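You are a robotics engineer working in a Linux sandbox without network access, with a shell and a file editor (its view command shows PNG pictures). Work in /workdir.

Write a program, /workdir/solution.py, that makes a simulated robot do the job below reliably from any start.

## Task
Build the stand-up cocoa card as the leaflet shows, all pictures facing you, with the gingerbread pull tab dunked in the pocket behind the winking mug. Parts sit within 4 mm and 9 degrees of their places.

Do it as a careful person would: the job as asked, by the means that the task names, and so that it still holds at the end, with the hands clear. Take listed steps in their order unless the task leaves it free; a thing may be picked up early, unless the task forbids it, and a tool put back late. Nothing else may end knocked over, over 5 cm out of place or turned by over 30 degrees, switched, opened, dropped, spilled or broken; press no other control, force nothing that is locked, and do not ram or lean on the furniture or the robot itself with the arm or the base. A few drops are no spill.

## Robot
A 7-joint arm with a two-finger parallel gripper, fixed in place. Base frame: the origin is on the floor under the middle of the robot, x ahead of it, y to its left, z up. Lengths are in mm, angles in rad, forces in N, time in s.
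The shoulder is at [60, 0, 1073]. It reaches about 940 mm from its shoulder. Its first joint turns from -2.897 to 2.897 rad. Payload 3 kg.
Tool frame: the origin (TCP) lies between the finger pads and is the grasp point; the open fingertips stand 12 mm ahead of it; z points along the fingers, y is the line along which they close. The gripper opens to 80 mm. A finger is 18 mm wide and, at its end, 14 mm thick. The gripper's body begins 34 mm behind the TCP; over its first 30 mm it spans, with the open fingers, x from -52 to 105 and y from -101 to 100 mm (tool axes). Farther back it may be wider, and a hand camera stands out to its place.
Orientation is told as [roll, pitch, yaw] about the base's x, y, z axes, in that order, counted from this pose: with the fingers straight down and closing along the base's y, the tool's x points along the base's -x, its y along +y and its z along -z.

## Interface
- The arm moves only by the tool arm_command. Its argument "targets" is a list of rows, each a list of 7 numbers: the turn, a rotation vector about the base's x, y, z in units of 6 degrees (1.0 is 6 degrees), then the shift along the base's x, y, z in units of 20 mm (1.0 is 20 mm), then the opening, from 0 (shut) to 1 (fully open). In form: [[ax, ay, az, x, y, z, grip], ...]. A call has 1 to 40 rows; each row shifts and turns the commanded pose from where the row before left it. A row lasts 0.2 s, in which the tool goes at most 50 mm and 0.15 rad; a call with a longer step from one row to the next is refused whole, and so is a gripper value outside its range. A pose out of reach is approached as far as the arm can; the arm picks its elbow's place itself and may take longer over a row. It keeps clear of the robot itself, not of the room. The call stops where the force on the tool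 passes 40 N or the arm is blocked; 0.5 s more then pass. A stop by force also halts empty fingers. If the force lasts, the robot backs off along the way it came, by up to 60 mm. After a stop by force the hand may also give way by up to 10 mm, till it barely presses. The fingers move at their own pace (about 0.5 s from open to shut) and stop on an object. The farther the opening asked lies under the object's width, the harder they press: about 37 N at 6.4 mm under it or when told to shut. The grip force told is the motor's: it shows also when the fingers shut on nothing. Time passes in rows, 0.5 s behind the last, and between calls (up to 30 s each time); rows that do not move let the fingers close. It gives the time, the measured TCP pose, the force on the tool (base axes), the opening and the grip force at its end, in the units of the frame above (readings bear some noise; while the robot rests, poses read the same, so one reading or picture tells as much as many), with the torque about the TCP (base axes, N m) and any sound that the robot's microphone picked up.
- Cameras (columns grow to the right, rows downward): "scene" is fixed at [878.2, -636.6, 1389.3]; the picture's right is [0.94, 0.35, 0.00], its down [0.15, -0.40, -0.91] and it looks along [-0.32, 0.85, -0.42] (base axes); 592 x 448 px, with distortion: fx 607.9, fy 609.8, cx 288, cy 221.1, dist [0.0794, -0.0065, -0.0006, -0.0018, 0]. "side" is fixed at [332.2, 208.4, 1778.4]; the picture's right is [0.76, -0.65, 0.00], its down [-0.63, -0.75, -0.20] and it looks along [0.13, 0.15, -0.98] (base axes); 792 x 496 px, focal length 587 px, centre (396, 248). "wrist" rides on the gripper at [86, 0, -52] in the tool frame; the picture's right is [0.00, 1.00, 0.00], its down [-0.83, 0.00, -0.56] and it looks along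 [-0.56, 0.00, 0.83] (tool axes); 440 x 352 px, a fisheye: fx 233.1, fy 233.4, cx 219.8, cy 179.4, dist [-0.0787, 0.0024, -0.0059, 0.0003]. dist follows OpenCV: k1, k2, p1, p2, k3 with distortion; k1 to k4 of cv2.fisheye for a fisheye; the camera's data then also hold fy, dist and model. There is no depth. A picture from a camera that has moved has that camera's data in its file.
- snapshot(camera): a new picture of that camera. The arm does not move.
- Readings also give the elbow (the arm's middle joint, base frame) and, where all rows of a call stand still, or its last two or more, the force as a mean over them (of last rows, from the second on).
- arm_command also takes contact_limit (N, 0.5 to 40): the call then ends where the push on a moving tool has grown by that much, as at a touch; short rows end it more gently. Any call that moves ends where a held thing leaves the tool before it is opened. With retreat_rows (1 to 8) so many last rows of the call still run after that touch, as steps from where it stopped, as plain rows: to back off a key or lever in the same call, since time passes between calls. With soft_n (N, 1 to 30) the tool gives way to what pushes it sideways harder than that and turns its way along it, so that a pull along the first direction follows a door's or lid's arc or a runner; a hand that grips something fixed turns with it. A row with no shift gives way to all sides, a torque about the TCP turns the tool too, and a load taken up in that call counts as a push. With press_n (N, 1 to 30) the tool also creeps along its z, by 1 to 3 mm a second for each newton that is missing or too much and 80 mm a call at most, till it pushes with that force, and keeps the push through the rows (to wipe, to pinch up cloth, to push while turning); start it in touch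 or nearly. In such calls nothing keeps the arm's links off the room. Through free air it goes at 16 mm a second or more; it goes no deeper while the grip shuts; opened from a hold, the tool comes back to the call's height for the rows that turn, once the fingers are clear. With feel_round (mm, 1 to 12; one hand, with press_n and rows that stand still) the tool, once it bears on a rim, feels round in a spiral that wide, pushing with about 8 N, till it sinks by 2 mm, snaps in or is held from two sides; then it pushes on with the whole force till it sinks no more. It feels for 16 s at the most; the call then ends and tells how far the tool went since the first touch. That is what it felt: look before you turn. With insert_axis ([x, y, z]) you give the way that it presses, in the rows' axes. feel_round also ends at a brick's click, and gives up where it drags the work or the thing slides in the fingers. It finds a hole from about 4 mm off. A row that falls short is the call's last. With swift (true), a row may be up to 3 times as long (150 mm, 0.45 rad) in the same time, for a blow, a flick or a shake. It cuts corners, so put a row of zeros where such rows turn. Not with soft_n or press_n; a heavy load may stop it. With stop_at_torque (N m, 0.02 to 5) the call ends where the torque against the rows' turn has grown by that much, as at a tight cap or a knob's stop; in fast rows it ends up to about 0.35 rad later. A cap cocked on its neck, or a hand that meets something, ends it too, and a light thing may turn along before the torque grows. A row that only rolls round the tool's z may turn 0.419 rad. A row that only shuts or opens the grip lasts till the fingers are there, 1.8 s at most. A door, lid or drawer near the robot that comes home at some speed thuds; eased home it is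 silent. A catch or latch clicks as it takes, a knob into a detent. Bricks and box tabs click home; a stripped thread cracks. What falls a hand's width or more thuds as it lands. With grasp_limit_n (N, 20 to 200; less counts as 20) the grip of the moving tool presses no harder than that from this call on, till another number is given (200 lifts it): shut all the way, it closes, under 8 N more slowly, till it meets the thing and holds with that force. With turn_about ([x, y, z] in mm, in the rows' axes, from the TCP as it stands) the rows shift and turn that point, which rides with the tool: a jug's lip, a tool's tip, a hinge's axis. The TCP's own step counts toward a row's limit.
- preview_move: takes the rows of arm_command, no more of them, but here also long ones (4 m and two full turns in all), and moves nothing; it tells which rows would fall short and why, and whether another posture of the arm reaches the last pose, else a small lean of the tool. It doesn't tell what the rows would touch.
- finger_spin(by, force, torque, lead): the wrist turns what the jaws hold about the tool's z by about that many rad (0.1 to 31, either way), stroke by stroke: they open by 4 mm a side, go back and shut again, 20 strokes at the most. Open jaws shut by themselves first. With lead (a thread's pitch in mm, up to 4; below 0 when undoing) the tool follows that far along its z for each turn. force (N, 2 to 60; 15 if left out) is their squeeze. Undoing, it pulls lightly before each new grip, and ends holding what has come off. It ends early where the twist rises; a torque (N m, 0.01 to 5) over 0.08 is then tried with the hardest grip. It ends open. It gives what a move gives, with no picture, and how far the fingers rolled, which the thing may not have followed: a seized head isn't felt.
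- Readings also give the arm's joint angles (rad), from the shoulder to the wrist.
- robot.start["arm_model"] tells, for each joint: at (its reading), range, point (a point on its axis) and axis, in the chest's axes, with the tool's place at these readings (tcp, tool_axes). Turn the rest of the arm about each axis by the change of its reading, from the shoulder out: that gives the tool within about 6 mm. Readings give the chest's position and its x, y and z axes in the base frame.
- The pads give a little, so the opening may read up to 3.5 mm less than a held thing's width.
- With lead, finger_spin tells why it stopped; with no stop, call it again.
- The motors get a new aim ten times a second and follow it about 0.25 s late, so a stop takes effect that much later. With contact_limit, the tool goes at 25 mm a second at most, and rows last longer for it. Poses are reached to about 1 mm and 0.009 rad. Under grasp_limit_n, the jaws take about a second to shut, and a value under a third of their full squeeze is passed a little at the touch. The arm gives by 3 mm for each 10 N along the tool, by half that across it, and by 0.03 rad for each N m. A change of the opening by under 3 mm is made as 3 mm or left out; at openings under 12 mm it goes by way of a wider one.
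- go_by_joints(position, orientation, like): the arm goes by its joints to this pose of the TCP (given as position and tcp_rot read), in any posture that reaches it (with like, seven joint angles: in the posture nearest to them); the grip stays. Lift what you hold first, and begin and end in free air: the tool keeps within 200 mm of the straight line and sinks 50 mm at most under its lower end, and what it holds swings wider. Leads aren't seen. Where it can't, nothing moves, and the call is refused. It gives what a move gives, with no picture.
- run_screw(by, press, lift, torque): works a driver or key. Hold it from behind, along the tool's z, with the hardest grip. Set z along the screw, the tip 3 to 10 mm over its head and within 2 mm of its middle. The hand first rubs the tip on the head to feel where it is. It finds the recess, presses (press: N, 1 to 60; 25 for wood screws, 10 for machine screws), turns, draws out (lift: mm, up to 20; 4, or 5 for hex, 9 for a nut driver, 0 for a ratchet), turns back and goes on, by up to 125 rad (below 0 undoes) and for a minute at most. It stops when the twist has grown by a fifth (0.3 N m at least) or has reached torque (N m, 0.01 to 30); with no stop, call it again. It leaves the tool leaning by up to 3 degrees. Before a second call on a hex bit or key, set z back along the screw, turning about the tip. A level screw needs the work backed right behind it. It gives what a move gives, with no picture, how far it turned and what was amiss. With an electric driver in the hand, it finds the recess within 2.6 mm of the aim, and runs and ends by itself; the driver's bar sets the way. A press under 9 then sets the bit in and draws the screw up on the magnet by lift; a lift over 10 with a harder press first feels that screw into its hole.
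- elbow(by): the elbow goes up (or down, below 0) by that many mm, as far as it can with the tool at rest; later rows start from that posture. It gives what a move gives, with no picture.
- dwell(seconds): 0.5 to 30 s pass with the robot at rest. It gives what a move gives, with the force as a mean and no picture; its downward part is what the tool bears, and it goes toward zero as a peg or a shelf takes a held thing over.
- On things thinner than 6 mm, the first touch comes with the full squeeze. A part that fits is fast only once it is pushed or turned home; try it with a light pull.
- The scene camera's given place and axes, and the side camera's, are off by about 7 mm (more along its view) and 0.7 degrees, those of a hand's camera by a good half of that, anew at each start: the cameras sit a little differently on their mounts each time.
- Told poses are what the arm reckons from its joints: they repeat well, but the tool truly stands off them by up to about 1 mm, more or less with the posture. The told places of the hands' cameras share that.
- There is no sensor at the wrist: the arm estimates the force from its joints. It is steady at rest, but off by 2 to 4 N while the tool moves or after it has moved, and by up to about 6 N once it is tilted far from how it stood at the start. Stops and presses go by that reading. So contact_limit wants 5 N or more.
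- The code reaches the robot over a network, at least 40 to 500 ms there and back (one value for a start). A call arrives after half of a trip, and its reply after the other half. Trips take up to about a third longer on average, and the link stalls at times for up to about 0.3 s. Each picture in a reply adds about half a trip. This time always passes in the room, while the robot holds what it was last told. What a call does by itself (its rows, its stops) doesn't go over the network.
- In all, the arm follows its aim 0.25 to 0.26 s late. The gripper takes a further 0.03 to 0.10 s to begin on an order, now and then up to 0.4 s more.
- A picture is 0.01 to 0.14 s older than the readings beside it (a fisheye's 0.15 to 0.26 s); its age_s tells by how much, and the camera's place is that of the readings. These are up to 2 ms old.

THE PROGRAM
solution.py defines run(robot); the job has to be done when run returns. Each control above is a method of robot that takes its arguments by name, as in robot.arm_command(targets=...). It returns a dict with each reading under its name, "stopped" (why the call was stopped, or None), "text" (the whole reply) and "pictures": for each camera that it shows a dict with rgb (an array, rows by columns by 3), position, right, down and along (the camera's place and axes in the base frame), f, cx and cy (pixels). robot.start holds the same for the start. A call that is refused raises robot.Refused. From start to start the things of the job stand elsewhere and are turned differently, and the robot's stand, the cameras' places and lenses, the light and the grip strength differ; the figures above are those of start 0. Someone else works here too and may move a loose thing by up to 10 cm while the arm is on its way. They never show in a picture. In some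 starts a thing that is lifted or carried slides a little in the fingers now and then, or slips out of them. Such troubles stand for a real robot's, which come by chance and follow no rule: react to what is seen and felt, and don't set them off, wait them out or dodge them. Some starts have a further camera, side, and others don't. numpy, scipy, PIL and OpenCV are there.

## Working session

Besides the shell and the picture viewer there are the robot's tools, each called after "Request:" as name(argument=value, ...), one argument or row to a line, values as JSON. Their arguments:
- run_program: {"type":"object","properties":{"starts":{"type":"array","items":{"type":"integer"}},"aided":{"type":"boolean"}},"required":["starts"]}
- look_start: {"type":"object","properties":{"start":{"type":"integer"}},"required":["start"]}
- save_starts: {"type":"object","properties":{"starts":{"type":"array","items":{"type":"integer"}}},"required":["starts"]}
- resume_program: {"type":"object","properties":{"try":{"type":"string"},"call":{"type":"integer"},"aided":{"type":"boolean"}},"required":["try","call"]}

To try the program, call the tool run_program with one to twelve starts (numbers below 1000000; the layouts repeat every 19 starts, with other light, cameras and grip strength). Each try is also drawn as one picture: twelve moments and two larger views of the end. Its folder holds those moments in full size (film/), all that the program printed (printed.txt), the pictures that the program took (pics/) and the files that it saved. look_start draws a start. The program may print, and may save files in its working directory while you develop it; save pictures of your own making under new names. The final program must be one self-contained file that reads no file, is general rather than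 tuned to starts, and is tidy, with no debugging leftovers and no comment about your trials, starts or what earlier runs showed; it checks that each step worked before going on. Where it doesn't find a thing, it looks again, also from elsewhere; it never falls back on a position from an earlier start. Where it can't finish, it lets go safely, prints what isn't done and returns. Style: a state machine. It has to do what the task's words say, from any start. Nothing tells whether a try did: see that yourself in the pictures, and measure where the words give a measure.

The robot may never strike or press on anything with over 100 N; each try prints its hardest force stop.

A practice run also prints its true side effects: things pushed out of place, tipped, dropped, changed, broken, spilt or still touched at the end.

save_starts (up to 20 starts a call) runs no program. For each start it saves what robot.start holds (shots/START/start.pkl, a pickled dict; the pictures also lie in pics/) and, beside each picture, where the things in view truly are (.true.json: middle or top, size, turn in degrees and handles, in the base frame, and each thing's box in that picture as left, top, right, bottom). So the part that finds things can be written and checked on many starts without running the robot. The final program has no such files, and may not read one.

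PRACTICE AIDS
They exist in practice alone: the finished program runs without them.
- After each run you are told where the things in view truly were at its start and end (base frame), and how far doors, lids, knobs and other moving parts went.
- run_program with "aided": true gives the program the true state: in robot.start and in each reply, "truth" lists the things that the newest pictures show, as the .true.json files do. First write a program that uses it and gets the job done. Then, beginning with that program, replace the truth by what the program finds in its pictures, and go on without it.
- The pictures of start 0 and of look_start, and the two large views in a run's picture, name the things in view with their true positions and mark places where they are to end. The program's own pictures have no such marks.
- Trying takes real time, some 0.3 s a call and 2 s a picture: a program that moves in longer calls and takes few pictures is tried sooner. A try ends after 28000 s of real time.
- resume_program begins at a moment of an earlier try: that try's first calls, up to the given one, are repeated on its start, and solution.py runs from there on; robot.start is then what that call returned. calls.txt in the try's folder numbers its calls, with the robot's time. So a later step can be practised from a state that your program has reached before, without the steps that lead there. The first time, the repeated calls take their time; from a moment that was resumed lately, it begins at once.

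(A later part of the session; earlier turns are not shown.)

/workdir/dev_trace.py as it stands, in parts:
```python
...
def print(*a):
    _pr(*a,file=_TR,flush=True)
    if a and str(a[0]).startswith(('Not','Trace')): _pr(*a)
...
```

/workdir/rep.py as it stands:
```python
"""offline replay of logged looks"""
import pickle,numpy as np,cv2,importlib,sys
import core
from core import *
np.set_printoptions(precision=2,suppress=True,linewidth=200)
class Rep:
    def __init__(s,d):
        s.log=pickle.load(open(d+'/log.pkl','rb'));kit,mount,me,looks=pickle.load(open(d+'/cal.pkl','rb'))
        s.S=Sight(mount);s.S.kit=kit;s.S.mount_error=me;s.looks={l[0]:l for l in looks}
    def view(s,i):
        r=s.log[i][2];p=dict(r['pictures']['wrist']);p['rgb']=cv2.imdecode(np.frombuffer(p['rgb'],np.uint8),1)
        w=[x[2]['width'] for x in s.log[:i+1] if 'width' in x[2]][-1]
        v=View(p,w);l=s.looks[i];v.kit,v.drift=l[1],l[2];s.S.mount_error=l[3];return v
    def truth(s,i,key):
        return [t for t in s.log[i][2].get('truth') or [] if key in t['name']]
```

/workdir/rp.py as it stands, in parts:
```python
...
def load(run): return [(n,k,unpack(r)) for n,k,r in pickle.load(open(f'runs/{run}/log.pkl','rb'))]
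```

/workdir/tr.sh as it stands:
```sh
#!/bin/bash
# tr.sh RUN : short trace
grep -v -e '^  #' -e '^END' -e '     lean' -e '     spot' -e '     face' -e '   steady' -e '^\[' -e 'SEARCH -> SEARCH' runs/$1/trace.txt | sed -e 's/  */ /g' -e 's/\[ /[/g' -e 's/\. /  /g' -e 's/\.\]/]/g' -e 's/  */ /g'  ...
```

Request:
run_program(
  starts=[110,111,112,113,114,115,116,117,118,119],
  aided=true,
)

```text
start 110: the program ran to its end; ended at 714 s after 470 calls; force stops 0; side effects: none; picture: runs/048_start110/film.png
truly, at the start (base frame, mm): gingerbread man cutout middle [728.0, 205.0, 764.0], turned -45.0 degrees; tree biscuit cutout middle [701.0, 324.0, 767.0], turned -45.0 degrees; gingerbread girl cutout middle [654.0, 279.0, 766.0], turned -45.0 degrees; candy cane cutout middle [808.0, 218.0, 773.0], turned -45.0 degrees; snowflake cup cutout middle [382.0, 552.0, 770.0], turned -45.0 degrees; marshmallow cup cutout middle [289.0, 644.0, 770.0], turned -45.0 degrees; candy cane cutout middle [689.0, 244.0, 773.0], turned -45.0 degrees; cream topped mug cutout middle [447.0, 600.0, 777.0], turned -45.0 degrees; dotted mug cutout middle [340.0, 706.0, 773.0], turned -45.0 degrees; winking mug cutout middle [398.0, 655.0, 773.0], turned -45.0 degrees; speech bubble cutout middle [774.0, 251.0, 784.0], turned -45.0 degrees; gingerbread pull tab middle [735.0, 287.0, 784.0], turned -45.0 degrees; snowflake backdrop middle [468.0, 723.0, 795.0], turned -45.0 degrees; folded greeting banner middle [810.0, 343.0, 773.0], turned -45.0 degrees
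truly, at the end (base frame, mm): gingerbread man cutout middle [552.0, 540.0, 765.0], turned -45.0 degrees; tree biscuit cutout middle [600.0, 491.0, 768.0], turned -45.0 degrees; gingerbread girl cutout middle [651.0, 440.0, 767.0], turned -45.0 degrees; candy cane cutout middle [552.0, 578.0, 788.0], turned -45.0 degrees; snowflake cup cutout middle [588.0, 542.0, 785.0], turned -45.0 degrees; marshmallow cup cutout middle [635.0, 494.0, 785.0], turned -45.0 degrees; candy cane cutout middle [688.0, 437.0, 788.0], turned -45.0 degrees; cream topped mug cutout middle [584.0, 588.0, 806.0], turned -45.0 degrees; dotted mug cutout middle [630.0, 537.0, 802.0], turned -45.0 degrees; winking mug cutout middle [680.0, 493.0, 802.0], turned -45.0 degrees; speech bubble cutout middle [709.0, 458.0, 813.0], turned -45.0 degrees; gingerbread pull tab middle [685.0, 492.0, 829.0], turned -45.0 degrees; snowflake backdrop middle [660.0, 546.0, 824.0], turned -45.0 degrees; folded greeting banner middle [623.0, 583.0, 867.0], turned -45.0 degrees; green project board middle [601.0, 488.0, 755.0], turned -45.0 degrees; stepped card base middle [630.0, 516.0, 762.0], turned -45.0 degrees

start 111: the program ran to its end; ended at 752 s after 488 calls; force stops 0; side effects: none; picture: runs/048_start111/film.png
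truly, at the start (base frame, mm): gingerbread man cutout middle [693.0, 170.0, 764.0], turned -45.0 degrees; tree biscuit cutout middle [666.0, 289.0, 767.0], turned -45.0 degrees; gingerbread girl cutout middle [619.0, 244.0, 766.0], turned -45.0 degrees; candy cane cutout middle [772.0, 182.0, 773.0], turned -45.0 degrees; snowflake cup cutout middle [346.0, 517.0, 770.0], turned -45.0 degrees; marshmallow cup cutout middle [254.0, 609.0, 770.0], turned -45.0 degrees; candy cane cutout middle [654.0, 209.0, 773.0], turned -45.0 degrees; cream topped mug cutout middle [411.0, 565.0, 777.0], turned -45.0 degrees; dotted mug cutout middle [305.0, 671.0, 773.0], turned -45.0 degrees; winking mug cutout middle [362.0, 619.0, 773.0], turned -45.0 degrees; speech bubble cutout middle [739.0, 216.0, 784.0], turned -45.0 degrees; gingerbread pull tab middle [700.0, 252.0, 784.0], turned -45.0 degrees; snowflake backdrop middle [433.0, 687.0, 795.0], turned -45.0 degrees; folded greeting banner middle [774.0, 308.0, 773.0], turned -45.0 degrees; green project board middle [566.0, 453.0, 755.0], turned -45.0 degrees; stepped card base middle [594.0, 481.0, 762.0], turned -45.0 degrees
truly, at the end (base frame, mm): gingerbread man cutout middle [515.0, 503.0, 765.0], turned -45.0 degrees; tree biscuit cutout middle [564.0, 454.0, 768.0], turned -45.0 degrees; gingerbread girl cutout middle [614.0, 405.0, 767.0], turned -45.0 degrees; candy cane cutout middle [654.0, 403.0, 788.0], turned -45.0 degrees; snowflake cup cutout middle [551.0, 506.0, 785.0], turned -45.0 degrees; marshmallow cup cutout middle [599.0, 458.0, 785.0], turned -45.0 degrees; candy cane cutout middle [515.0, 542.0, 788.0], turned -45.0 degrees; cream topped mug cutout middle [546.0, 550.0, 806.0], turned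 -45.0 degrees; dotted mug cutout middle [593.0, 502.0, 802.0], turned -45.0 degrees; winking mug cutout middle [645.0, 457.0, 802.0], turned -45.0 degrees; speech bubble cutout middle [673.0, 422.0, 813.0], turned -45.0 degrees; gingerbread pull tab middle [649.0, 457.0, 829.0], turned -45.0 degrees; snowflake backdrop middle [623.0, 510.0, 824.0], turned -45.0 degrees; folded greeting banner middle [586.0, 547.0, 867.0], turned -45.0 degrees; green project board middle [565.0, 452.0, 755.0], turned -45.0 degrees; stepped card base middle [593.0, 480.0, 762.0], turned -45.0 degrees

start 112: the program ran to its end; ended at 810 s after 477 calls; force stops 0; side effects: none; picture: runs/048_start112/film.png
truly, at the start (base frame, mm): gingerbread man cutout middle [764.0, 99.0, 764.0], turned -45.0 degrees; tree biscuit cutout middle [736.0, 218.0, 767.0], turned -45.0 degrees; gingerbread girl cutout middle [689.0, 173.0, 766.0], turned -45.0 degrees; candy cane cutout middle [843.0, 111.0, 773.0], turned -45.0 degrees; snowflake cup cutout middle [417.0, 446.0, 770.0], turned -45.0 degrees; marshmallow cup cutout middle [325.0, 538.0, 770.0], turned -45.0 degrees; candy cane cutout middle [724.0, 138.0, 773.0], turned -45.0 degrees; cream topped mug cutout middle [482.0, 494.0, 777.0], turned -45.0 degrees; dotted mug cutout middle [376.0, 600.0, 773.0], turned -45.0 degrees; winking mug cutout middle [433.0, 549.0, 773.0], turned -45.0 degrees; speech bubble cutout middle [810.0, 145.0, 784.0], turned -45.0 degrees; gingerbread pull tab middle [771.0, 181.0, 784.0], turned -45.0 degrees; snowflake backdrop middle [503.0, 617.0, 795.0], turned -45.0 degrees; folded greeting banner middle [845.0, 237.0, 773.0], turned -45.0 degrees
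truly, at the end (base frame, mm): gingerbread man cutout middle [587.0, 435.0, 765.0], turned -45.0 degrees; tree biscuit cutout middle [636.0, 386.0, 768.0], turned -45.0 degrees; gingerbread girl cutout middle [687.0, 336.0, 767.0], turned -45.0 degrees; candy cane cutout middle [587.0, 474.0, 788.0], turned -44.0 degrees; snowflake cup cutout middle [623.0, 438.0, 785.0], turned -45.0 degrees; marshmallow cup cutout middle [671.0, 390.0, 785.0], turned -45.0 degrees; candy cane cutout middle [727.0, 335.0, 788.0], turned -45.0 degrees; cream topped mug cutout middle [617.0, 481.0, 806.0], turned -44.0 degrees; dotted mug cutout middle [665.0, 434.0, 802.0], turned -45.0 degrees; winking mug cutout middle [717.0, 389.0, 802.0], turned -45.0 degrees; speech bubble cutout middle [745.0, 355.0, 813.0], turned -44.0 degrees; gingerbread pull tab middle [722.0, 388.0, 829.0], turned -45.0 degrees; snowflake backdrop middle [695.0, 442.0, 824.0], turned -44.0 degrees; folded greeting banner middle [659.0, 479.0, 867.0], turned -45.0 degrees; green project board middle [637.0, 382.0, 755.0], turned -45.0 degrees; stepped card base middle [665.0, 411.0, 762.0], turned -45.0 degrees

start 113: the program ran to its end; ended at 1020 s after 638 calls; force stops 0; side effects: none; picture: runs/048_start113/film.png
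truly, at the start (base frame, mm): gingerbread man cutout middle [622.0, 99.0, 764.0], turned -45.0 degrees; tree biscuit cutout middle [595.0, 218.0, 767.0], turned -45.0 degrees; gingerbread girl cutout middle [548.0, 173.0, 766.0], turned -45.0 degrees; candy cane cutout middle [702.0, 111.0, 773.0], turned -45.0 degrees; snowflake cup cutout middle [275.0, 446.0, 770.0], turned -45.0 degrees; marshmallow cup cutout middle [183.0, 538.0, 770.0], turned -45.0 degrees; candy cane cutout middle [583.0, 138.0, 773.0], turned -45.0 degrees; cream topped mug cutout middle [340.0, 494.0, 777.0], turned -45.0 degrees; dotted mug cutout middle [234.0, 600.0, 773.0], turned -45.0 degrees; winking mug cutout middle [292.0, 549.0, 773.0], turned -45.0 degrees; speech bubble cutout middle [668.0, 145.0, 784.0], turned -45.0 degrees; gingerbread pull tab middle [629.0, 181.0, 784.0], turned -45.0 degrees; snowflake backdrop middle [362.0, 617.0, 795.0], turned -45.0 degrees; folded greeting banner middle [704.0, 237.0, 773.0], turned -45.0 degrees; green project board middle [495.0, 382.0, 755.0], turned -45.0 degrees; stepped card base middle [523.0, 410.0, 762.0], turned -45.0 degrees
truly, at the end (base frame, mm): gingerbread man cutout middle [447.0, 435.0, 765.0], turned -45.0 degrees; tree biscuit cutout middle [496.0, 386.0, 768.0], turned -45.0 degrees; gingerbread girl cutout middle [546.0, 336.0, 767.0], turned -46.0 degrees; candy cane cutout middle [447.0, 473.0, 788.0], turned -45.0 degrees; snowflake cup cutout middle [483.0, 437.0, 785.0], turned -45.0 degrees; marshmallow cup cutout middle [531.0, 389.0, 785.0], turned -45.0 degrees; candy cane cutout middle [586.0, 334.0, 788.0], turned -45.0 degrees; cream topped mug cutout middle [477.0, 481.0, 806.0], turned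 -44.0 degrees; dotted mug cutout middle [525.0, 433.0, 802.0], turned -45.0 degrees; winking mug cutout middle [576.0, 388.0, 802.0], turned -45.0 degrees; speech bubble cutout middle [605.0, 353.0, 813.0], turned -45.0 degrees; gingerbread pull tab middle [580.0, 388.0, 829.0], turned -45.0 degrees; snowflake backdrop middle [556.0, 441.0, 824.0], turned -45.0 degrees; folded greeting banner middle [516.0, 479.0, 867.0], turned -45.0 degrees; green project board middle [496.0, 382.0, 755.0], turned -45.0 degrees; stepped card base middle [525.0, 410.0, 762.0], turned -45.0 degrees

start 114: the program ran to its end; ended at 1345 s after 802 calls; force stops 0; side effects: none; picture: runs/048_start114/film.png
truly, at the start (base frame, mm): gingerbread man cutout middle [622.0, 170.0, 764.0], turned -45.0 degrees; tree biscuit cutout middle [595.0, 289.0, 767.0], turned -45.0 degrees; gingerbread girl cutout middle [548.0, 244.0, 766.0], turned -45.0 degrees; candy cane cutout middle [702.0, 182.0, 773.0], turned -45.0 degrees; snowflake cup cutout middle [275.0, 517.0, 770.0], turned -45.0 degrees; marshmallow cup cutout middle [183.0, 609.0, 770.0], turned -45.0 degrees; candy cane cutout middle [583.0, 209.0, 773.0], turned -45.0 degrees; cream topped mug cutout middle [340.0, 565.0, 777.0], turned -45.0 degrees; dotted mug cutout middle [234.0, 671.0, 773.0], turned -45.0 degrees; winking mug cutout middle [292.0, 619.0, 773.0], turned -45.0 degrees; speech bubble cutout middle [668.0, 216.0, 784.0], turned -45.0 degrees; gingerbread pull tab middle [629.0, 252.0, 784.0], turned -45.0 degrees; snowflake backdrop middle [362.0, 687.0, 795.0], turned -45.0 degrees; folded greeting banner middle [704.0, 308.0, 773.0], turned -45.0 degrees
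truly, at the end (base frame, mm): gingerbread man cutout middle [446.0, 504.0, 765.0], turned -45.0 degrees; tree biscuit cutout middle [495.0, 455.0, 768.0], turned -45.0 degrees; gingerbread girl cutout middle [545.0, 405.0, 767.0], turned -45.0 degrees; candy cane cutout middle [446.0, 543.0, 788.0], turned -45.0 degrees; snowflake cup cutout middle [482.0, 506.0, 785.0], turned -45.0 degrees; marshmallow cup cutout middle [530.0, 459.0, 785.0], turned -45.0 degrees; candy cane cutout middle [585.0, 403.0, 788.0], turned -45.0 degrees; cream topped mug cutout middle [475.0, 548.0, 806.0], turned -45.0 degrees; dotted mug cutout middle [524.0, 502.0, 802.0], turned -44.0 degrees; winking mug cutout middle [576.0, 457.0, 802.0], turned -45.0 degrees; speech bubble cutout middle [604.0, 422.0, 813.0], turned -45.0 degrees; gingerbread pull tab middle [580.0, 456.0, 829.0], turned -45.0 degrees; snowflake backdrop middle [555.0, 510.0, 824.0], turned -45.0 degrees; folded greeting banner middle [518.0, 547.0, 867.0], turned -45.0 degrees; green project board middle [495.0, 452.0, 755.0], turned -45.0 degrees; stepped card base middle [524.0, 480.0, 762.0], turned -45.0 degrees

start 115: the program ran to its end; ended at 726 s after 472 calls; force stops 0; side effects: none; picture: runs/048_start115/film.png
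truly, at the start (base frame, mm): gingerbread man cutout middle [764.0, 99.0, 764.0], turned -45.0 degrees; tree biscuit cutout middle [736.0, 218.0, 767.0], turned -45.0 degrees; gingerbread girl cutout middle [689.0, 173.0, 766.0], turned -45.0 degrees; candy cane cutout middle [843.0, 111.0, 773.0], turned -45.0 degrees; snowflake cup cutout middle [417.0, 446.0, 770.0], turned -45.0 degrees; marshmallow cup cutout middle [325.0, 538.0, 770.0], turned -45.0 degrees; candy cane cutout middle [724.0, 138.0, 773.0], turned -45.0 degrees; cream topped mug cutout middle [482.0, 494.0, 777.0], turned -45.0 degrees; dotted mug cutout middle [376.0, 600.0, 773.0], turned -45.0 degrees; winking mug cutout middle [433.0, 549.0, 773.0], turned -45.0 degrees; speech bubble cutout middle [810.0, 145.0, 784.0], turned -45.0 degrees; gingerbread pull tab middle [771.0, 181.0, 784.0], turned -45.0 degrees; snowflake backdrop middle [503.0, 617.0, 795.0], turned -45.0 degrees; folded greeting banner middle [845.0, 237.0, 773.0], turned -45.0 degrees
truly, at the end (base frame, mm): gingerbread man cutout middle [587.0, 434.0, 765.0], turned -45.0 degrees; tree biscuit cutout middle [636.0, 385.0, 768.0], turned -45.0 degrees; gingerbread girl cutout middle [686.0, 336.0, 767.0], turned -45.0 degrees; candy cane cutout middle [725.0, 334.0, 788.0], turned -45.0 degrees; snowflake cup cutout middle [623.0, 436.0, 785.0], turned -45.0 degrees; marshmallow cup cutout middle [671.0, 389.0, 785.0], turned -45.0 degrees; candy cane cutout middle [586.0, 473.0, 788.0], turned -45.0 degrees; cream topped mug cutout middle [617.0, 480.0, 806.0], turned -44.0 degrees; dotted mug cutout middle [665.0, 432.0, 802.0], turned -45.0 degrees; winking mug cutout middle [716.0, 388.0, 802.0], turned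 -45.0 degrees; speech bubble cutout middle [745.0, 353.0, 813.0], turned -45.0 degrees; gingerbread pull tab middle [721.0, 387.0, 829.0], turned -45.0 degrees; snowflake backdrop middle [695.0, 441.0, 824.0], turned -45.0 degrees; folded greeting banner middle [658.0, 477.0, 867.0], turned -45.0 degrees; green project board middle [637.0, 382.0, 755.0], turned -45.0 degrees; stepped card base middle [665.0, 410.0, 762.0], turned -45.0 degrees

start 116: the program ran to its end; ended at 1337 s after 753 calls; force stops 0; side effects: none; picture: runs/048_start116/film.png
truly, at the start (base frame, mm): gingerbread man cutout middle [728.0, 134.0, 764.0], turned -45.0 degrees; tree biscuit cutout middle [701.0, 254.0, 767.0], turned -45.0 degrees; gingerbread girl cutout middle [654.0, 209.0, 766.0], turned -45.0 degrees; candy cane cutout middle [808.0, 147.0, 773.0], turned -45.0 degrees; snowflake cup cutout middle [382.0, 481.0, 770.0], turned -45.0 degrees; marshmallow cup cutout middle [289.0, 573.0, 770.0], turned -45.0 degrees; candy cane cutout middle [689.0, 174.0, 773.0], turned -45.0 degrees; cream topped mug cutout middle [447.0, 529.0, 777.0], turned -45.0 degrees; dotted mug cutout middle [340.0, 636.0, 773.0], turned -45.0 degrees; winking mug cutout middle [398.0, 584.0, 773.0], turned -45.0 degrees; speech bubble cutout middle [774.0, 180.0, 784.0], turned -45.0 degrees; gingerbread pull tab middle [735.0, 216.0, 784.0], turned -45.0 degrees; snowflake backdrop middle [468.0, 652.0, 795.0], turned -45.0 degrees; folded greeting banner middle [810.0, 272.0, 773.0], turned -45.0 degrees
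truly, at the end (base frame, mm): gingerbread man cutout middle [550.0, 470.0, 765.0], turned -46.0 degrees; tree biscuit cutout middle [599.0, 420.0, 768.0], turned -45.0 degrees; gingerbread girl cutout middle [649.0, 369.0, 767.0], turned -46.0 degrees; candy cane cutout middle [551.0, 508.0, 788.0], turned -46.0 degrees; snowflake cup cutout middle [587.0, 471.0, 785.0], turned -45.0 degrees; marshmallow cup cutout middle [634.0, 424.0, 785.0], turned -46.0 degrees; candy cane cutout middle [688.0, 368.0, 788.0], turned -46.0 degrees; cream topped mug cutout middle [581.0, 516.0, 806.0], turned -46.0 degrees; dotted mug cutout middle [629.0, 467.0, 802.0], turned -46.0 degrees; winking mug cutout middle [679.0, 422.0, 802.0], turned -46.0 degrees; speech bubble cutout middle [710.0, 389.0, 813.0], turned -46.0 degrees; gingerbread pull tab middle [683.0, 422.0, 829.0], turned 134.0 degrees; snowflake backdrop middle [659.0, 474.0, 824.0], turned -46.0 degrees; folded greeting banner middle [623.0, 511.0, 867.0], turned -46.0 degrees; green project board middle [600.0, 416.0, 755.0], turned -45.0 degrees; stepped card base middle [628.0, 445.0, 762.0], turned -46.0 degrees
Not done: the pull tab (it fell and wasn't found).

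start 117: the program ran to its end; ended at 972 s after 539 calls; force stops 2, the hardest at 47 N; side effects: none; picture: runs/048_start117/film.png
truly, at the start (base frame, mm): gingerbread man cutout middle [834.0, 99.0, 764.0], turned -45.0 degrees; tree biscuit cutout middle [807.0, 218.0, 767.0], turned -45.0 degrees; gingerbread girl cutout middle [760.0, 173.0, 766.0], turned -45.0 degrees; candy cane cutout middle [914.0, 111.0, 773.0], turned -45.0 degrees; snowflake cup cutout middle [488.0, 446.0, 770.0], turned -45.0 degrees; marshmallow cup cutout middle [395.0, 538.0, 770.0], turned -45.0 degrees; candy cane cutout middle [795.0, 138.0, 773.0], turned -45.0 degrees; cream topped mug cutout middle [553.0, 494.0, 777.0], turned -45.0 degrees; dotted mug cutout middle [446.0, 600.0, 773.0], turned -45.0 degrees; winking mug cutout middle [504.0, 549.0, 773.0], turned -45.0 degrees; speech bubble cutout middle [880.0, 145.0, 784.0], turned -45.0 degrees; gingerbread pull tab middle [841.0, 181.0, 784.0], turned -45.0 degrees; snowflake backdrop middle [574.0, 617.0, 795.0], turned -45.0 degrees; folded greeting banner middle [916.0, 237.0, 773.0], turned -45.0 degrees
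truly, at the end (base frame, mm): gingerbread man cutout middle [639.0, 413.0, 765.0], turned -49.0 degrees; tree biscuit cutout middle [684.0, 360.0, 768.0], turned -49.0 degrees; gingerbread girl cutout middle [730.0, 306.0, 767.0], turned -49.0 degrees; candy cane cutout middle [642.0, 451.0, 788.0], turned -50.0 degrees; snowflake cup cutout middle [675.0, 412.0, 785.0], turned -50.0 degrees; marshmallow cup cutout middle [719.0, 361.0, 785.0], turned -49.0 degrees; candy cane cutout middle [770.0, 301.0, 788.0], turned -49.0 degrees; cream topped mug cutout middle [673.0, 457.0, 806.0], turned -50.0 degrees; dotted mug cutout middle [716.0, 405.0, 802.0], turned -49.0 degrees; winking mug cutout middle [764.0, 357.0, 802.0], turned -49.0 degrees; speech bubble cutout middle [792.0, 322.0, 813.0], turned -49.0 degrees; gingerbread pull tab middle [768.0, 356.0, 829.0], turned -49.0 degrees; snowflake backdrop middle [747.0, 411.0, 824.0], turned -49.0 degrees; folded greeting banner middle [714.0, 450.0, 867.0], turned -49.0 degrees; green project board middle [684.0, 357.0, 755.0], turned -50.0 degrees; stepped card base middle [715.0, 383.0, 762.0], turned -49.0 degrees

start 118: the program ran to its end; ended at 748 s after 474 calls; force stops 0; side effects: none; picture: runs/048_start118/film.png
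truly, at the start (base frame, mm): gingerbread man cutout middle [764.0, 28.0, 764.0], turned -45.0 degrees; tree biscuit cutout middle [736.0, 148.0, 767.0], turned -45.0 degrees; gingerbread girl cutout middle [689.0, 103.0, 766.0], turned -45.0 degrees; candy cane cutout middle [843.0, 41.0, 773.0], turned -45.0 degrees; snowflake cup cutout middle [417.0, 375.0, 770.0], turned -45.0 degrees; marshmallow cup cutout middle [325.0, 467.0, 770.0], turned -45.0 degrees; candy cane cutout middle [724.0, 68.0, 773.0], turned -45.0 degrees; cream topped mug cutout middle [482.0, 423.0, 777.0], turned -45.0 degrees; dotted mug cutout middle [376.0, 530.0, 773.0], turned -45.0 degrees; winking mug cutout middle [433.0, 478.0, 773.0], turned -45.0 degrees; speech bubble cutout middle [810.0, 74.0, 784.0], turned -45.0 degrees; gingerbread pull tab middle [771.0, 110.0, 784.0], turned -45.0 degrees; snowflake backdrop middle [503.0, 546.0, 795.0], turned -45.0 degrees; folded greeting banner middle [845.0, 166.0, 773.0], turned -45.0 degrees; green project board middle [636.0, 311.0, 755.0], turned -45.0 degrees
truly, at the end (base frame, mm): gingerbread man cutout middle [586.0, 363.0, 765.0], turned -45.0 degrees; tree biscuit cutout middle [635.0, 313.0, 768.0], turned -45.0 degrees; gingerbread girl cutout middle [685.0, 263.0, 767.0], turned -45.0 degrees; candy cane cutout middle [586.0, 401.0, 788.0], turned -45.0 degrees; snowflake cup cutout middle [622.0, 365.0, 785.0], turned -45.0 degrees; marshmallow cup cutout middle [670.0, 317.0, 785.0], turned -45.0 degrees; candy cane cutout middle [725.0, 261.0, 788.0], turned -45.0 degrees; cream topped mug cutout middle [616.0, 409.0, 806.0], turned -45.0 degrees; dotted mug cutout middle [664.0, 360.0, 802.0], turned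 -45.0 degrees; winking mug cutout middle [715.0, 316.0, 802.0], turned -45.0 degrees; speech bubble cutout middle [744.0, 281.0, 813.0], turned -45.0 degrees; gingerbread pull tab middle [720.0, 315.0, 829.0], turned -45.0 degrees; snowflake backdrop middle [694.0, 369.0, 824.0], turned -45.0 degrees; folded greeting banner middle [658.0, 406.0, 867.0], turned -45.0 degrees; green project board middle [636.0, 311.0, 755.0], turned -45.0 degrees; stepped card base middle [664.0, 338.0, 762.0], turned -45.0 degrees

start 119: the program ran to its end; ended at 808 s after 476 calls; force stops 0; side effects: none; picture: runs/048_start119/film.png
truly, at the start (base frame, mm): gingerbread man cutout middle [622.0, 170.0, 764.0], turned -45.0 degrees; tree biscuit cutout middle [595.0, 289.0, 767.0], turned -45.0 degrees; gingerbread girl cutout middle [548.0, 244.0, 766.0], turned -45.0 degrees; candy cane cutout middle [702.0, 182.0, 773.0], turned -45.0 degrees; snowflake cup cutout middle [275.0, 517.0, 770.0], turned -45.0 degrees; marshmallow cup cutout middle [183.0, 609.0, 770.0], turned -45.0 degrees; candy cane cutout middle [583.0, 209.0, 773.0], turned -45.0 degrees; cream topped mug cutout middle [340.0, 565.0, 777.0], turned -45.0 degrees; dotted mug cutout middle [234.0, 671.0, 773.0], turned -45.0 degrees; winking mug cutout middle [292.0, 619.0, 773.0], turned -45.0 degrees; speech bubble cutout middle [668.0, 216.0, 784.0], turned -45.0 degrees; gingerbread pull tab middle [629.0, 252.0, 784.0], turned -45.0 degrees; snowflake backdrop middle [362.0, 687.0, 795.0], turned -45.0 degrees; folded greeting banner middle [704.0, 308.0, 773.0], turned -45.0 degrees
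truly, at the end (base frame, mm): gingerbread man cutout middle [445.0, 505.0, 765.0], turned -45.0 degrees; tree biscuit cutout middle [494.0, 456.0, 768.0], turned -45.0 degrees; gingerbread girl cutout middle [545.0, 406.0, 767.0], turned -45.0 degrees; candy cane cutout middle [444.0, 544.0, 788.0], turned -45.0 degrees; snowflake cup cutout middle [481.0, 507.0, 785.0], turned -45.0 degrees; marshmallow cup cutout middle [529.0, 461.0, 785.0], turned -45.0 degrees; candy cane cutout middle [585.0, 405.0, 788.0], turned -45.0 degrees; cream topped mug cutout middle [475.0, 551.0, 806.0], turned -45.0 degrees; dotted mug cutout middle [523.0, 505.0, 802.0], turned -45.0 degrees; winking mug cutout middle [574.0, 459.0, 802.0], turned -45.0 degrees; speech bubble cutout middle [601.0, 422.0, 813.0], turned -45.0 degrees; gingerbread pull tab middle [579.0, 459.0, 829.0], turned -45.0 degrees; snowflake backdrop middle [552.0, 512.0, 824.0], turned -45.0 degrees; folded greeting banner middle [516.0, 547.0, 867.0], turned -45.0 degrees; green project board middle [495.0, 453.0, 755.0], turned -45.0 degrees; stepped card base middle [523.0, 482.0, 762.0], turned -45.0 degrees
```

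```bash
cd /workdir; for s in 110 111 112 113 114 115 116 117 118 119; do echo -n "$s: "; grep '^! #' runs/048_start$s/trace.txt | grep -v 'SEARCH -> SEARCH' | sed -e 's/\[.*//' -e 's/^! //' | tr '\n' ';' | cut -c1-420; echo; done
```

```text
110: 
111: 
112: 
113: #175 marshmallow cup CARRY -> SEARCH ;#265 marshmallow cup SEARCH -> SCOOP ;#306 left candy cane CARRY -> SEARCH ;#315 left candy cane SEARCH -> TAKE ;

114: #89 tree biscuit CARRY -> SEARCH ;#195 tree biscuit SEARCH -> SCOOP ;#409 cream topped mug PUT -> PUT ;#418 cream topped mug PUT -> PUT ;#472 winking mug CARRY -> SEARCH ;#622 winking mug SEARCH -> SCOOP ;

115: #240 right candy cane PUT -> PUT ;

116: #363 pull tab CARRY -> SEARCH ;#482 pull tab SEARCH -> SCOOP ;#522 pull tab CHECK -> SEARCH ;#600 pull tab SEARCH -> GIVE_UP ;

117: #206 left candy cane DRAW_NEAR -> LOCATE ;#217 left candy cane LOCATE -> TAKE ;#479 banner DRAW_NEAR -> LOCATE ;#490 banner LOCATE -> TAKE ;

118: 
119: 
```

```bash
cd /workdir && ./tr.sh 048_start116 | awk '/TOOK winking/{f=1} f' | head -50; grep 'face pull' runs/048_start116/trace.txt | tr '\n' ' '; sed -n 86,178p src/e_stray.py
```

```text
TOOK winking mug [-1.1 3.1 34.7] tilt 0 0.0 0.0 w 8.6 19.6
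 push left 7.9 STOP at [-0.4 1 ]
 feel left -0.6 
TOOK pull tab [-1.6 0 66.7] tilt 0 0.0 0.0 w 1.8 28.4
! #363 pull tab CARRY -> SEARCH [135 -114 120]
FOUND #372 1.58 [105 -115 10] up [1 -0 -0.01] [-0.8 0.2 -1.7] yaw 145 tilt 90
STROKE push at [103 -99 22] by [-0 -23 0] twist 0 yaw -90 lean 0
FOUND #392 3.56 [106 -125 2] up [1 -0.01 -0 ] [-1.5 0.1 -0.3] yaw -91 tilt 90
STROKE press at [137 -132 15] by [-106 -33 0] twist 0 yaw -90 lean -15
FOUND #409 3.57 [0 -157 1] up [1 -0.05 -0 ] [-1.2 -0.8 0.1] yaw -93 tilt 90
STROKE press at [0 -157 14] by [-0 -1 0] twist -105 yaw -93 lean 0
FOUND #428 3.58 [12 -156 1] up [0.22 -0.98 -0.01] [1.3 0.6 0.3] yaw -168 tilt 90
STROKE press at [12 -156 14] by [-12 -2 0] twist -15 yaw 12 lean 0
FOUND #447 3.57 [2 -158 1] up [-0.02 -1 -0.01] [-1.8 -0.7 0.6] yaw 179 tilt 90
STROKE press at [4 -120 15] by [-0 -56 0] twist 0 yaw -90 lean 15
FOUND #465 2.77 [1 -212 -3] up [-0.02 -0.98 -0.21] [1.3 -0 0 ] yaw 179 tilt 76
STROKE press at [1 -192 13] by [2 -7 0] twist 0 yaw -90 lean 0
FOUND #482 2.46 [2 -219 -4] up [-0.03 -0.98 -0.18] [-1.7 -1.8 -0.4] yaw 178 tilt 76
! #482 pull tab SEARCH -> SCOOP [-20 -215 140]
SCOOPED [-0.5 0 62.3] [-0.04 0 -1 ] w 1.8
 push left 35.3 at [-0.1 3.2]
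 push left 26.7 at [-0.5 -2.1]
 push left 5.9 STOP at [-0.3 0.1]
! #522 pull tab CHECK -> SEARCH [42 13 155]
FOUND #531 -0.45 [52 52 39] up [0.11 -0.16 0.98] [0.9 -28.6 49.3] yaw -180 tilt 174
FOUND #540 -0.00 [50 50 49] up [0.04 -0.29 0.95] [6.5 -25.1 39.4] yaw -180 tilt 174
FOUND #548 -0.10 [28 55 34] up [0.88 -0.12 0.46] [25.7 -30.4 54.7] yaw -180 tilt 174
FOUND #557 -0.59 [-1 -50 46] up [0.04 -0.62 0.78] [56.8 74.3 42.3] yaw -180 tilt 174
FOUND #566 -0.50 [238 9 31] up [0.88 -0.1 0.46] [-185.4 13.9 58 ] yaw -180 tilt 174
FOUND #575 -0.51 [-4 -50 50] up [0.1 -0.42 0.9 ] [59.3 74.5 38.6] yaw -180 tilt 174
FOUND #584 -0.74 [289 -84 45] up [0.02 -0.01 1 ] [-236.6 106.9 43.7] yaw -180 tilt 174
FOUND #592 0.18 [-274 107 12] up [0.92 -0.19 0.34] [330 -83 76.5] yaw -180 tilt 174
FOUND #600 -0.42 [-198 -141 20] up [-1 -0 -0] [251.3 164.4 68.7] yaw -180 tilt 174
! #600 pull tab SEARCH -> GIVE_UP [-281 -147 152]
TOOK speech bubble [0.1 0 66.8] tilt 0 0.0 0.0 w 1.8 28.4
 push left -0.6 at [-0.3 0.7]
TOOK backdrop [0.1 0 89.1] tilt 0 0.0 0.0 w 1.8 28.2
 push left 8.0 STOP at [-0.2 -0.3]
 feel left -0.4 
TOOK banner [0.6 0 18.1] tilt 6 0.0 0.0 w 6.5 16.6
 push left 15.6 STOP at [-0.7 -12.1]
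 push left 2.6 STOP at [0.2 -5.1]
Not done: the pull tab (it fell and wasn't found).
     face pull tab [-1.17  1.59] 0.00      face pull tab [0.52 2.39] 0.00      face pull tab [2.05 2.26] 0.00 class Looks:
    """How a part looks from its front and from its back: tones at points all over it."""

    def __init__(self, part, spacing, strictness):
        points = part.spread(spacing)
        picture = cv2.GaussianBlur(part.face[0], None, max(spacing / 4, 0.4) / GRAIN)
        cells = np.round((np.maximum(points[:, ::2], (-np.inf, 2)) - (part.bounds[0][0], 0)) / GRAIN).astype(int)
        self.front = tones(picture[cells[:, 0], cells[:, 1]])
        self.back = np.tile(np.r_[COLOURS["pale"], np.percentile(self.front[:, 2], 85)], (len(points), 1))
        self.on_tab = points[:, 2] < 0
        if part.host is None:
            self.front[self.on_tab] = self.back[0]
        thick = part.covers(points[:, ::2], part.pocket) if part.pocket else np.ones(len(points), bool)
        if part.pocket:
            self.back[thick] = np.r_[COLOURS["red"], np.median(self.front[:, 2])]
        self.points = points - part.middle
        self.depth = thick * (part.thickness - 2)
        self.tolerance = np.array([0.05, 0.04, 0.35 / strictness])

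    def evidence(self, scene, places, rotations):
        """How well the views bear out the part's middle being at each pose, and how much they'd see of it."""
        fronts = self.points @ rotations.transpose(0, 2, 1) + places[:, None]
        backs = fronts + self.depth[:, None] * rotations[:, None, :, 1]
        above = np.minimum(fronts[..., 2], backs[..., 2]) - ground(fronts)
        slotted = self.on_tab & (above < -1) & (fronts[..., 2] > 2) & (rotations[:, 2:, 2] > 0.95)
        total = shown = 0
        for k, camera in enumerate(scene.cameras):
            way = invert(camera)[:3, 3] - places
            facing = -(way * rotations[:, :, 1]).sum(axis=1) / np.linalg.norm(way, axis=1)
            from_front, weight = facing[:, None, None] > 0, (np.abs(facing) + 0.05) / len(scene.cameras)
            seen, oddness, free = scene.sample(k, np.where(from_front, fronts, backs))
            oddness, free = oddness * ~slotted, free * ~slotted
            off = seen - np.where(from_front, self.front, self.back)
            lighting = (off[..., 2] * free).sum(axis=1) / (free.sum(axis=1) + 1e-3)
            off[..., 2] -= np.clip(lighting, -0.5, 1.3)[:, None]
            unlike = np.minimum(off ** 2 @ self.tolerance ** -2 / 2, 3)
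            total, shown = total + (oddness - unlike * free).mean(axis=1) * weight, shown + free.mean(axis=1) * weight
        sunk, afloat = (np.maximum(0.5 - above, 0) * ~slotted).mean(axis=1), np.clip(above.min(axis=1) - 3, 0, 4)
        return total - sunk - 0.1 * afloat - 0.03 * np.clip(above.mean(axis=1), 0, 5), shown


def find_loose(scene, part, near, likely):
    """The pose of a loose part round a spot, and the evidence for it.

    Where the views leave it open which way round the part lies, the likely pose decides.
    """
    chance = np.random.default_rng(0)

    def refine(looks, places, rotations, keep, spreads, tries=24):
        for spread in spreads:
            moves = chance.normal(size=(len(places), tries, 6)) * spread * chance.random((len(places), tries, 1))
            moves[:, 0] = 0
            swings = Rotation.from_rotvec(moves[..., 3:].reshape(-1, 3) / 20).as_matrix()
            places = (places[:, None] + moves[..., :3]).reshape(-1, 3)
            rotations = swings @ np.repeat(rotations, tries, axis=0)
            scores = looks.evidence(scene, places, rotations)[0] + 0.04 * (rotations * likely[:3, :3]).sum(axis=(1, 2))
            best = scores.reshape(-1, tries).argmax(axis=1) + tries * np.arange(len(moves))
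            places, rotations, scores = places[best], rotations[best], scores[best]
        best = np.argsort(-scores)[:keep]
        return places[best], rotations[best]

    size = np.sqrt(len(part.spread(1)))
    rough, fine = Looks(part, size / 9, 1.0), Looks(part, size / 24, 1.6)
    starts = []
    for spot in scene.odd_spots(near, 110):
        rotations = Rotation.random(3000, random_state=chance).as_matrix()
        rotations[:600] = turn("x", chance.uniform(-100, 100, (600, 1))) @ likely[:3, :3]
        there = chance.choice(rough.points, len(rotations)) * chance.uniform(0, 0.8, (len(rotations), 1))
        places = spot + chance.normal(0, 2, there.shape) - np.einsum("nij,nj->ni", rotations, there)
        best = np.argsort(-rough.evidence(scene, places, rotations)[0])[:30]
        starts.append((places[best], rotations[best]))
    places, rotations = refine(rough, *map(np.concatenate, zip(*starts)), 30, [6, 5, 4, 4, 3, 3])
    places, rotations = refine(rough, places, rotations, 3, [4, 3, 3, 2, 2, 2])
    flips = np.array([np.eye(3)] + [turn(axis, 180) for axis in "xyz"])
    places, rotations = np.repeat(places, 4, axis=0), (rotations[:, None] @ flips).reshape(-1, 3, 3)
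    places, rotations = refine(fine, places, rotations, 4, np.geomspace(3, 1, 10))
    places, rotations = refine(fine, places, rotations, 1, np.geomspace(2, 0.3, 16))
    evidence, shown = fine.evidence(scene, places, rotations)
    return pose(places[0], rotations[0]) @ pose(-part.middle), (evidence[0] + 0.1) / (shown[0] + 0.1)


def find_table_edge(sight, views, u):
    """The v of the table's front edge near this u, or None if the views don't show it."""
    vs, steps = np.arange(BOARD[2] - 110, BOARD[2] - 15, GRAIN), []
    points = mesh(u + np.r_[-70:-30:4, 34:74:4], vs, [BOARD[4]])[:, :, 0]
    for view in views:
        seen = sight.visible(view, points.reshape(-1, 3)).reshape(points.shape[:2])
        slope = gaussian_filter1d(np.log(sight.colours(view, points).sum(axis=2) + 30), 1 / GRAIN, axis=1, order=1)
        steps += [row * clear for row, clear in zip(np.abs(slope) / GRAIN, seen)]
    step = np.percentile(steps, 60, axis=0)
    return vs[0] + GRAIN * summit(step, step.argmax()) if step.max() > 0.04 else None
```

```bash
cd /workdir && for d in runs/0*; do [ -f $d/trace.txt ] && ! grep -q -e 'def _drops' -e 'NDROP' -e '_reh' $d/solution.py && grep -E '^! #?[0-9]* ?.* (CARRY|PUT|TAKE|DUNK|HANG) -> (SEARCH|RECOVER|FIND|GIVE)' $d/trace.txt | sed -e "s|^! |$(basename $d) |" -e 's/  */ /g'; done; cat dev_drop.py | head -40
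```

```text
017_start11 #54 gingerbread man CARRY -> SEARCH [-50. -47. 107.]
017_start11 #127 marshmallow cup CARRY -> SEARCH [-243. -115. 124.]
017_start4 #210 cream topped mug CARRY -> SEARCH [-96. -1. 159.]
029_start10 #53 snowflake cup CARRY -> SEARCH [ 3. -140. 71.]
029_start2 #58 tree biscuit CARRY -> SEARCH [ -1. -142. 64.]
029_start6 #55 gingerbread girl CARRY -> SEARCH [ 1. -140. 62.]
029_start8 #55 gingerbread man CARRY -> SEARCH [ -1. -142. 60.]
031_start10 #57 gingerbread man CARRY -> SEARCH [ 0. -130. 87.]
031_start2 #54 dotted mug CARRY -> SEARCH [ -0. -132. 93.]
031_start6 #59 dotted mug CARRY -> SEARCH [ -1. -131. 94.]
032_start3 #449 banner CARRY -> SEARCH [203. -64. 87.]
033_start3 #203 left candy cane CARRY -> SEARCH [ 159. -178. 91.]
033_start4 #81 tree biscuit CARRY -> SEARCH [ -6. -114. 111.]
033_start4 #294 dotted mug CARRY -> SEARCH [-333. -113. 84.]
034_start11 #286 winking mug CARRY -> SEARCH [ -21. -113. 85.]
034_start5 #56 gingerbread man CARRY -> SEARCH [ 136. -179. 76.]
046_start104 #313 dotted mug CARRY -> SEARCH [-11. -22. 145.]
048_start113 #175 marshmallow cup CARRY -> SEARCH [-206. -150. 78.]
048_start113 #306 left candy cane CARRY -> SEARCH [338. -85. 83.]
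048_start114 #89 tree biscuit CARRY -> SEARCH [ 10. -121. 112.]
048_start114 #472 winking mug CARRY -> SEARCH [ 33. -113. 75.]
048_start116 #363 pull tab CARRY -> SEARCH [ 135. -114. 120.]
import random
def _drops():
    carry=Job.carry
    def c(self):
        if 'rng' not in LOG.__dict__:
            LOG.rng=random.Random(int(sum(LOG.start['position'])*10)+SEED);LOG.pick=set(PICK(LOG.rng))
        k=self.parts.index(self.part)
        if k not in LOG.pick: return carry(self)
        LOG.pick.discard(k)
        over=self.home(self.part.sunk+9,self.mouth());h=self.here
        v=min(h[1,3],-114)
        legs=[abs(h[1,3]-v),abs(h[0,3]-over[0,3]),abs(over[1,3]+114)] if self.part is not self.backdrop else [260]
        LOG.left=LOG.rng.uniform(0.02,0.98)*sum(legs)
        if LOG.rng.random()<ONBASE: LOG.left=sum(legs)-LOG.rng.uniform(0.02,0.5)*legs[-1]
        move=self.arm.move
        def m(target,opening=None,**kw):
            a=self.arm.aim;d=np.linalg.norm((target-a)[:2,3])
            if d<LOG.left: LOG.left-=d;return move(target,opening,**kw)
            n=int(d/35)+1;row=((target-a)[:3,3]/20/n).tolist();j=int(round(LOG.left/d*n));w=(self.part.thickness+8)/80
            self.arm.reading=LOG.arm_command(targets=[[0,0,0]+row+[0.]]*max(j-1,0)+[[0,0,0]+row+[w]]*min(2,n-max(j-1,0)))
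            self.arm.aim=self.arm.pose;self.arm.opening=w*80;self.arm.set_grip(w*80+4);raise Slipped
        self.arm.move=m
        try: return carry(self)
        finally: del self.arm.move
    Job.carry=c
    choose=Job.choose
    def ch(self):
        if 'pick' in LOG.__dict__ and not LOG.pick and EARLY: return State.LEAVE
        return choose(self)
    Job.choose=ch
_drops()
```

```bash
cd /workdir && python3 - <<'E'
from rep import *
R=Rep('runs/048_start116');ims=[]
for i in (369,389,480,513):
    i=min(R.looks,key=lambda k:abs(k-i));v=R.view(i);ims.append(cv2.putText(np.ascontiguousarray(v.rgb[...,::-1].astype(np.uint8)),str(i),(10,20),0,.6,(0,255,255),2))
cv2.imwrite('m.png',np.hstack(ims))
E
./tr.sh 048_start117 | grep -A6 -B2 DRAW_NEAR | head -40; python3 - <<'E'
import pickle
L=pickle.load(open('/workdir/runs/048_start117/log.pkl','rb'))
for i,(n,k,r) in enumerate(L):
    if r.get('stopped') and '40' in r['stopped'] or (r.get('stopped') and not k.get('contact_limit') and not k.get('press_n')): print(i,{a:b for a,b in k.items() if a!='targets'},r['stopped'][:200])
E
```

```text
! stopped #203  passed its limit at 47 N 
STROKE push at [350 -120 18] by [0 -45 0] twist 0 yaw -90 lean 24
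! #206 left candy cane DRAW_NEAR -> LOCATE [351 -171 28]
! #217 left candy cane LOCATE -> TAKE [-43 -63 231]
TOOK left candy cane [-7.5 0 51.4] tilt 12 5.0 2.0 w 1.5 26.9
 push left 0.1 STOP at [0 0]
TOOK right candy cane [-3.9 0 43.8] tilt 0 0.0 0.0 w 1.8 26.8
 push left 0.2 at [0.5 -0.3]
TOOK cream topped mug [1.3 0 48.3] tilt 0 0.0 0.0 w 2.5 26.8
--
! stopped #478  passed its limit at 44 N 
STROKE push at [250 -53 17] by [0 -45 0] twist 0 yaw -90 lean 15
! #479 banner DRAW_NEAR -> LOCATE [251 -97 42]
! #490 banner LOCATE -> TAKE [-48 -70 230]
TOOK banner [-43.6 0 19.3] tilt 24 3.0 0.0 w 6.5 23.4
 push left 12.6 STOP at [-0.2 -11.3]
 push left 0.5 at [1.1 -5.8]
203 {} stopped in row 2: the force on the tool passed its limit at 47 N (the readings are from after the stop); the commanded pose is now the measured one
478 {} stopped in row 2: the force on the tool passed its limit at 44 N (the readings are from after the stop); the commanded pose is now the measured one
```

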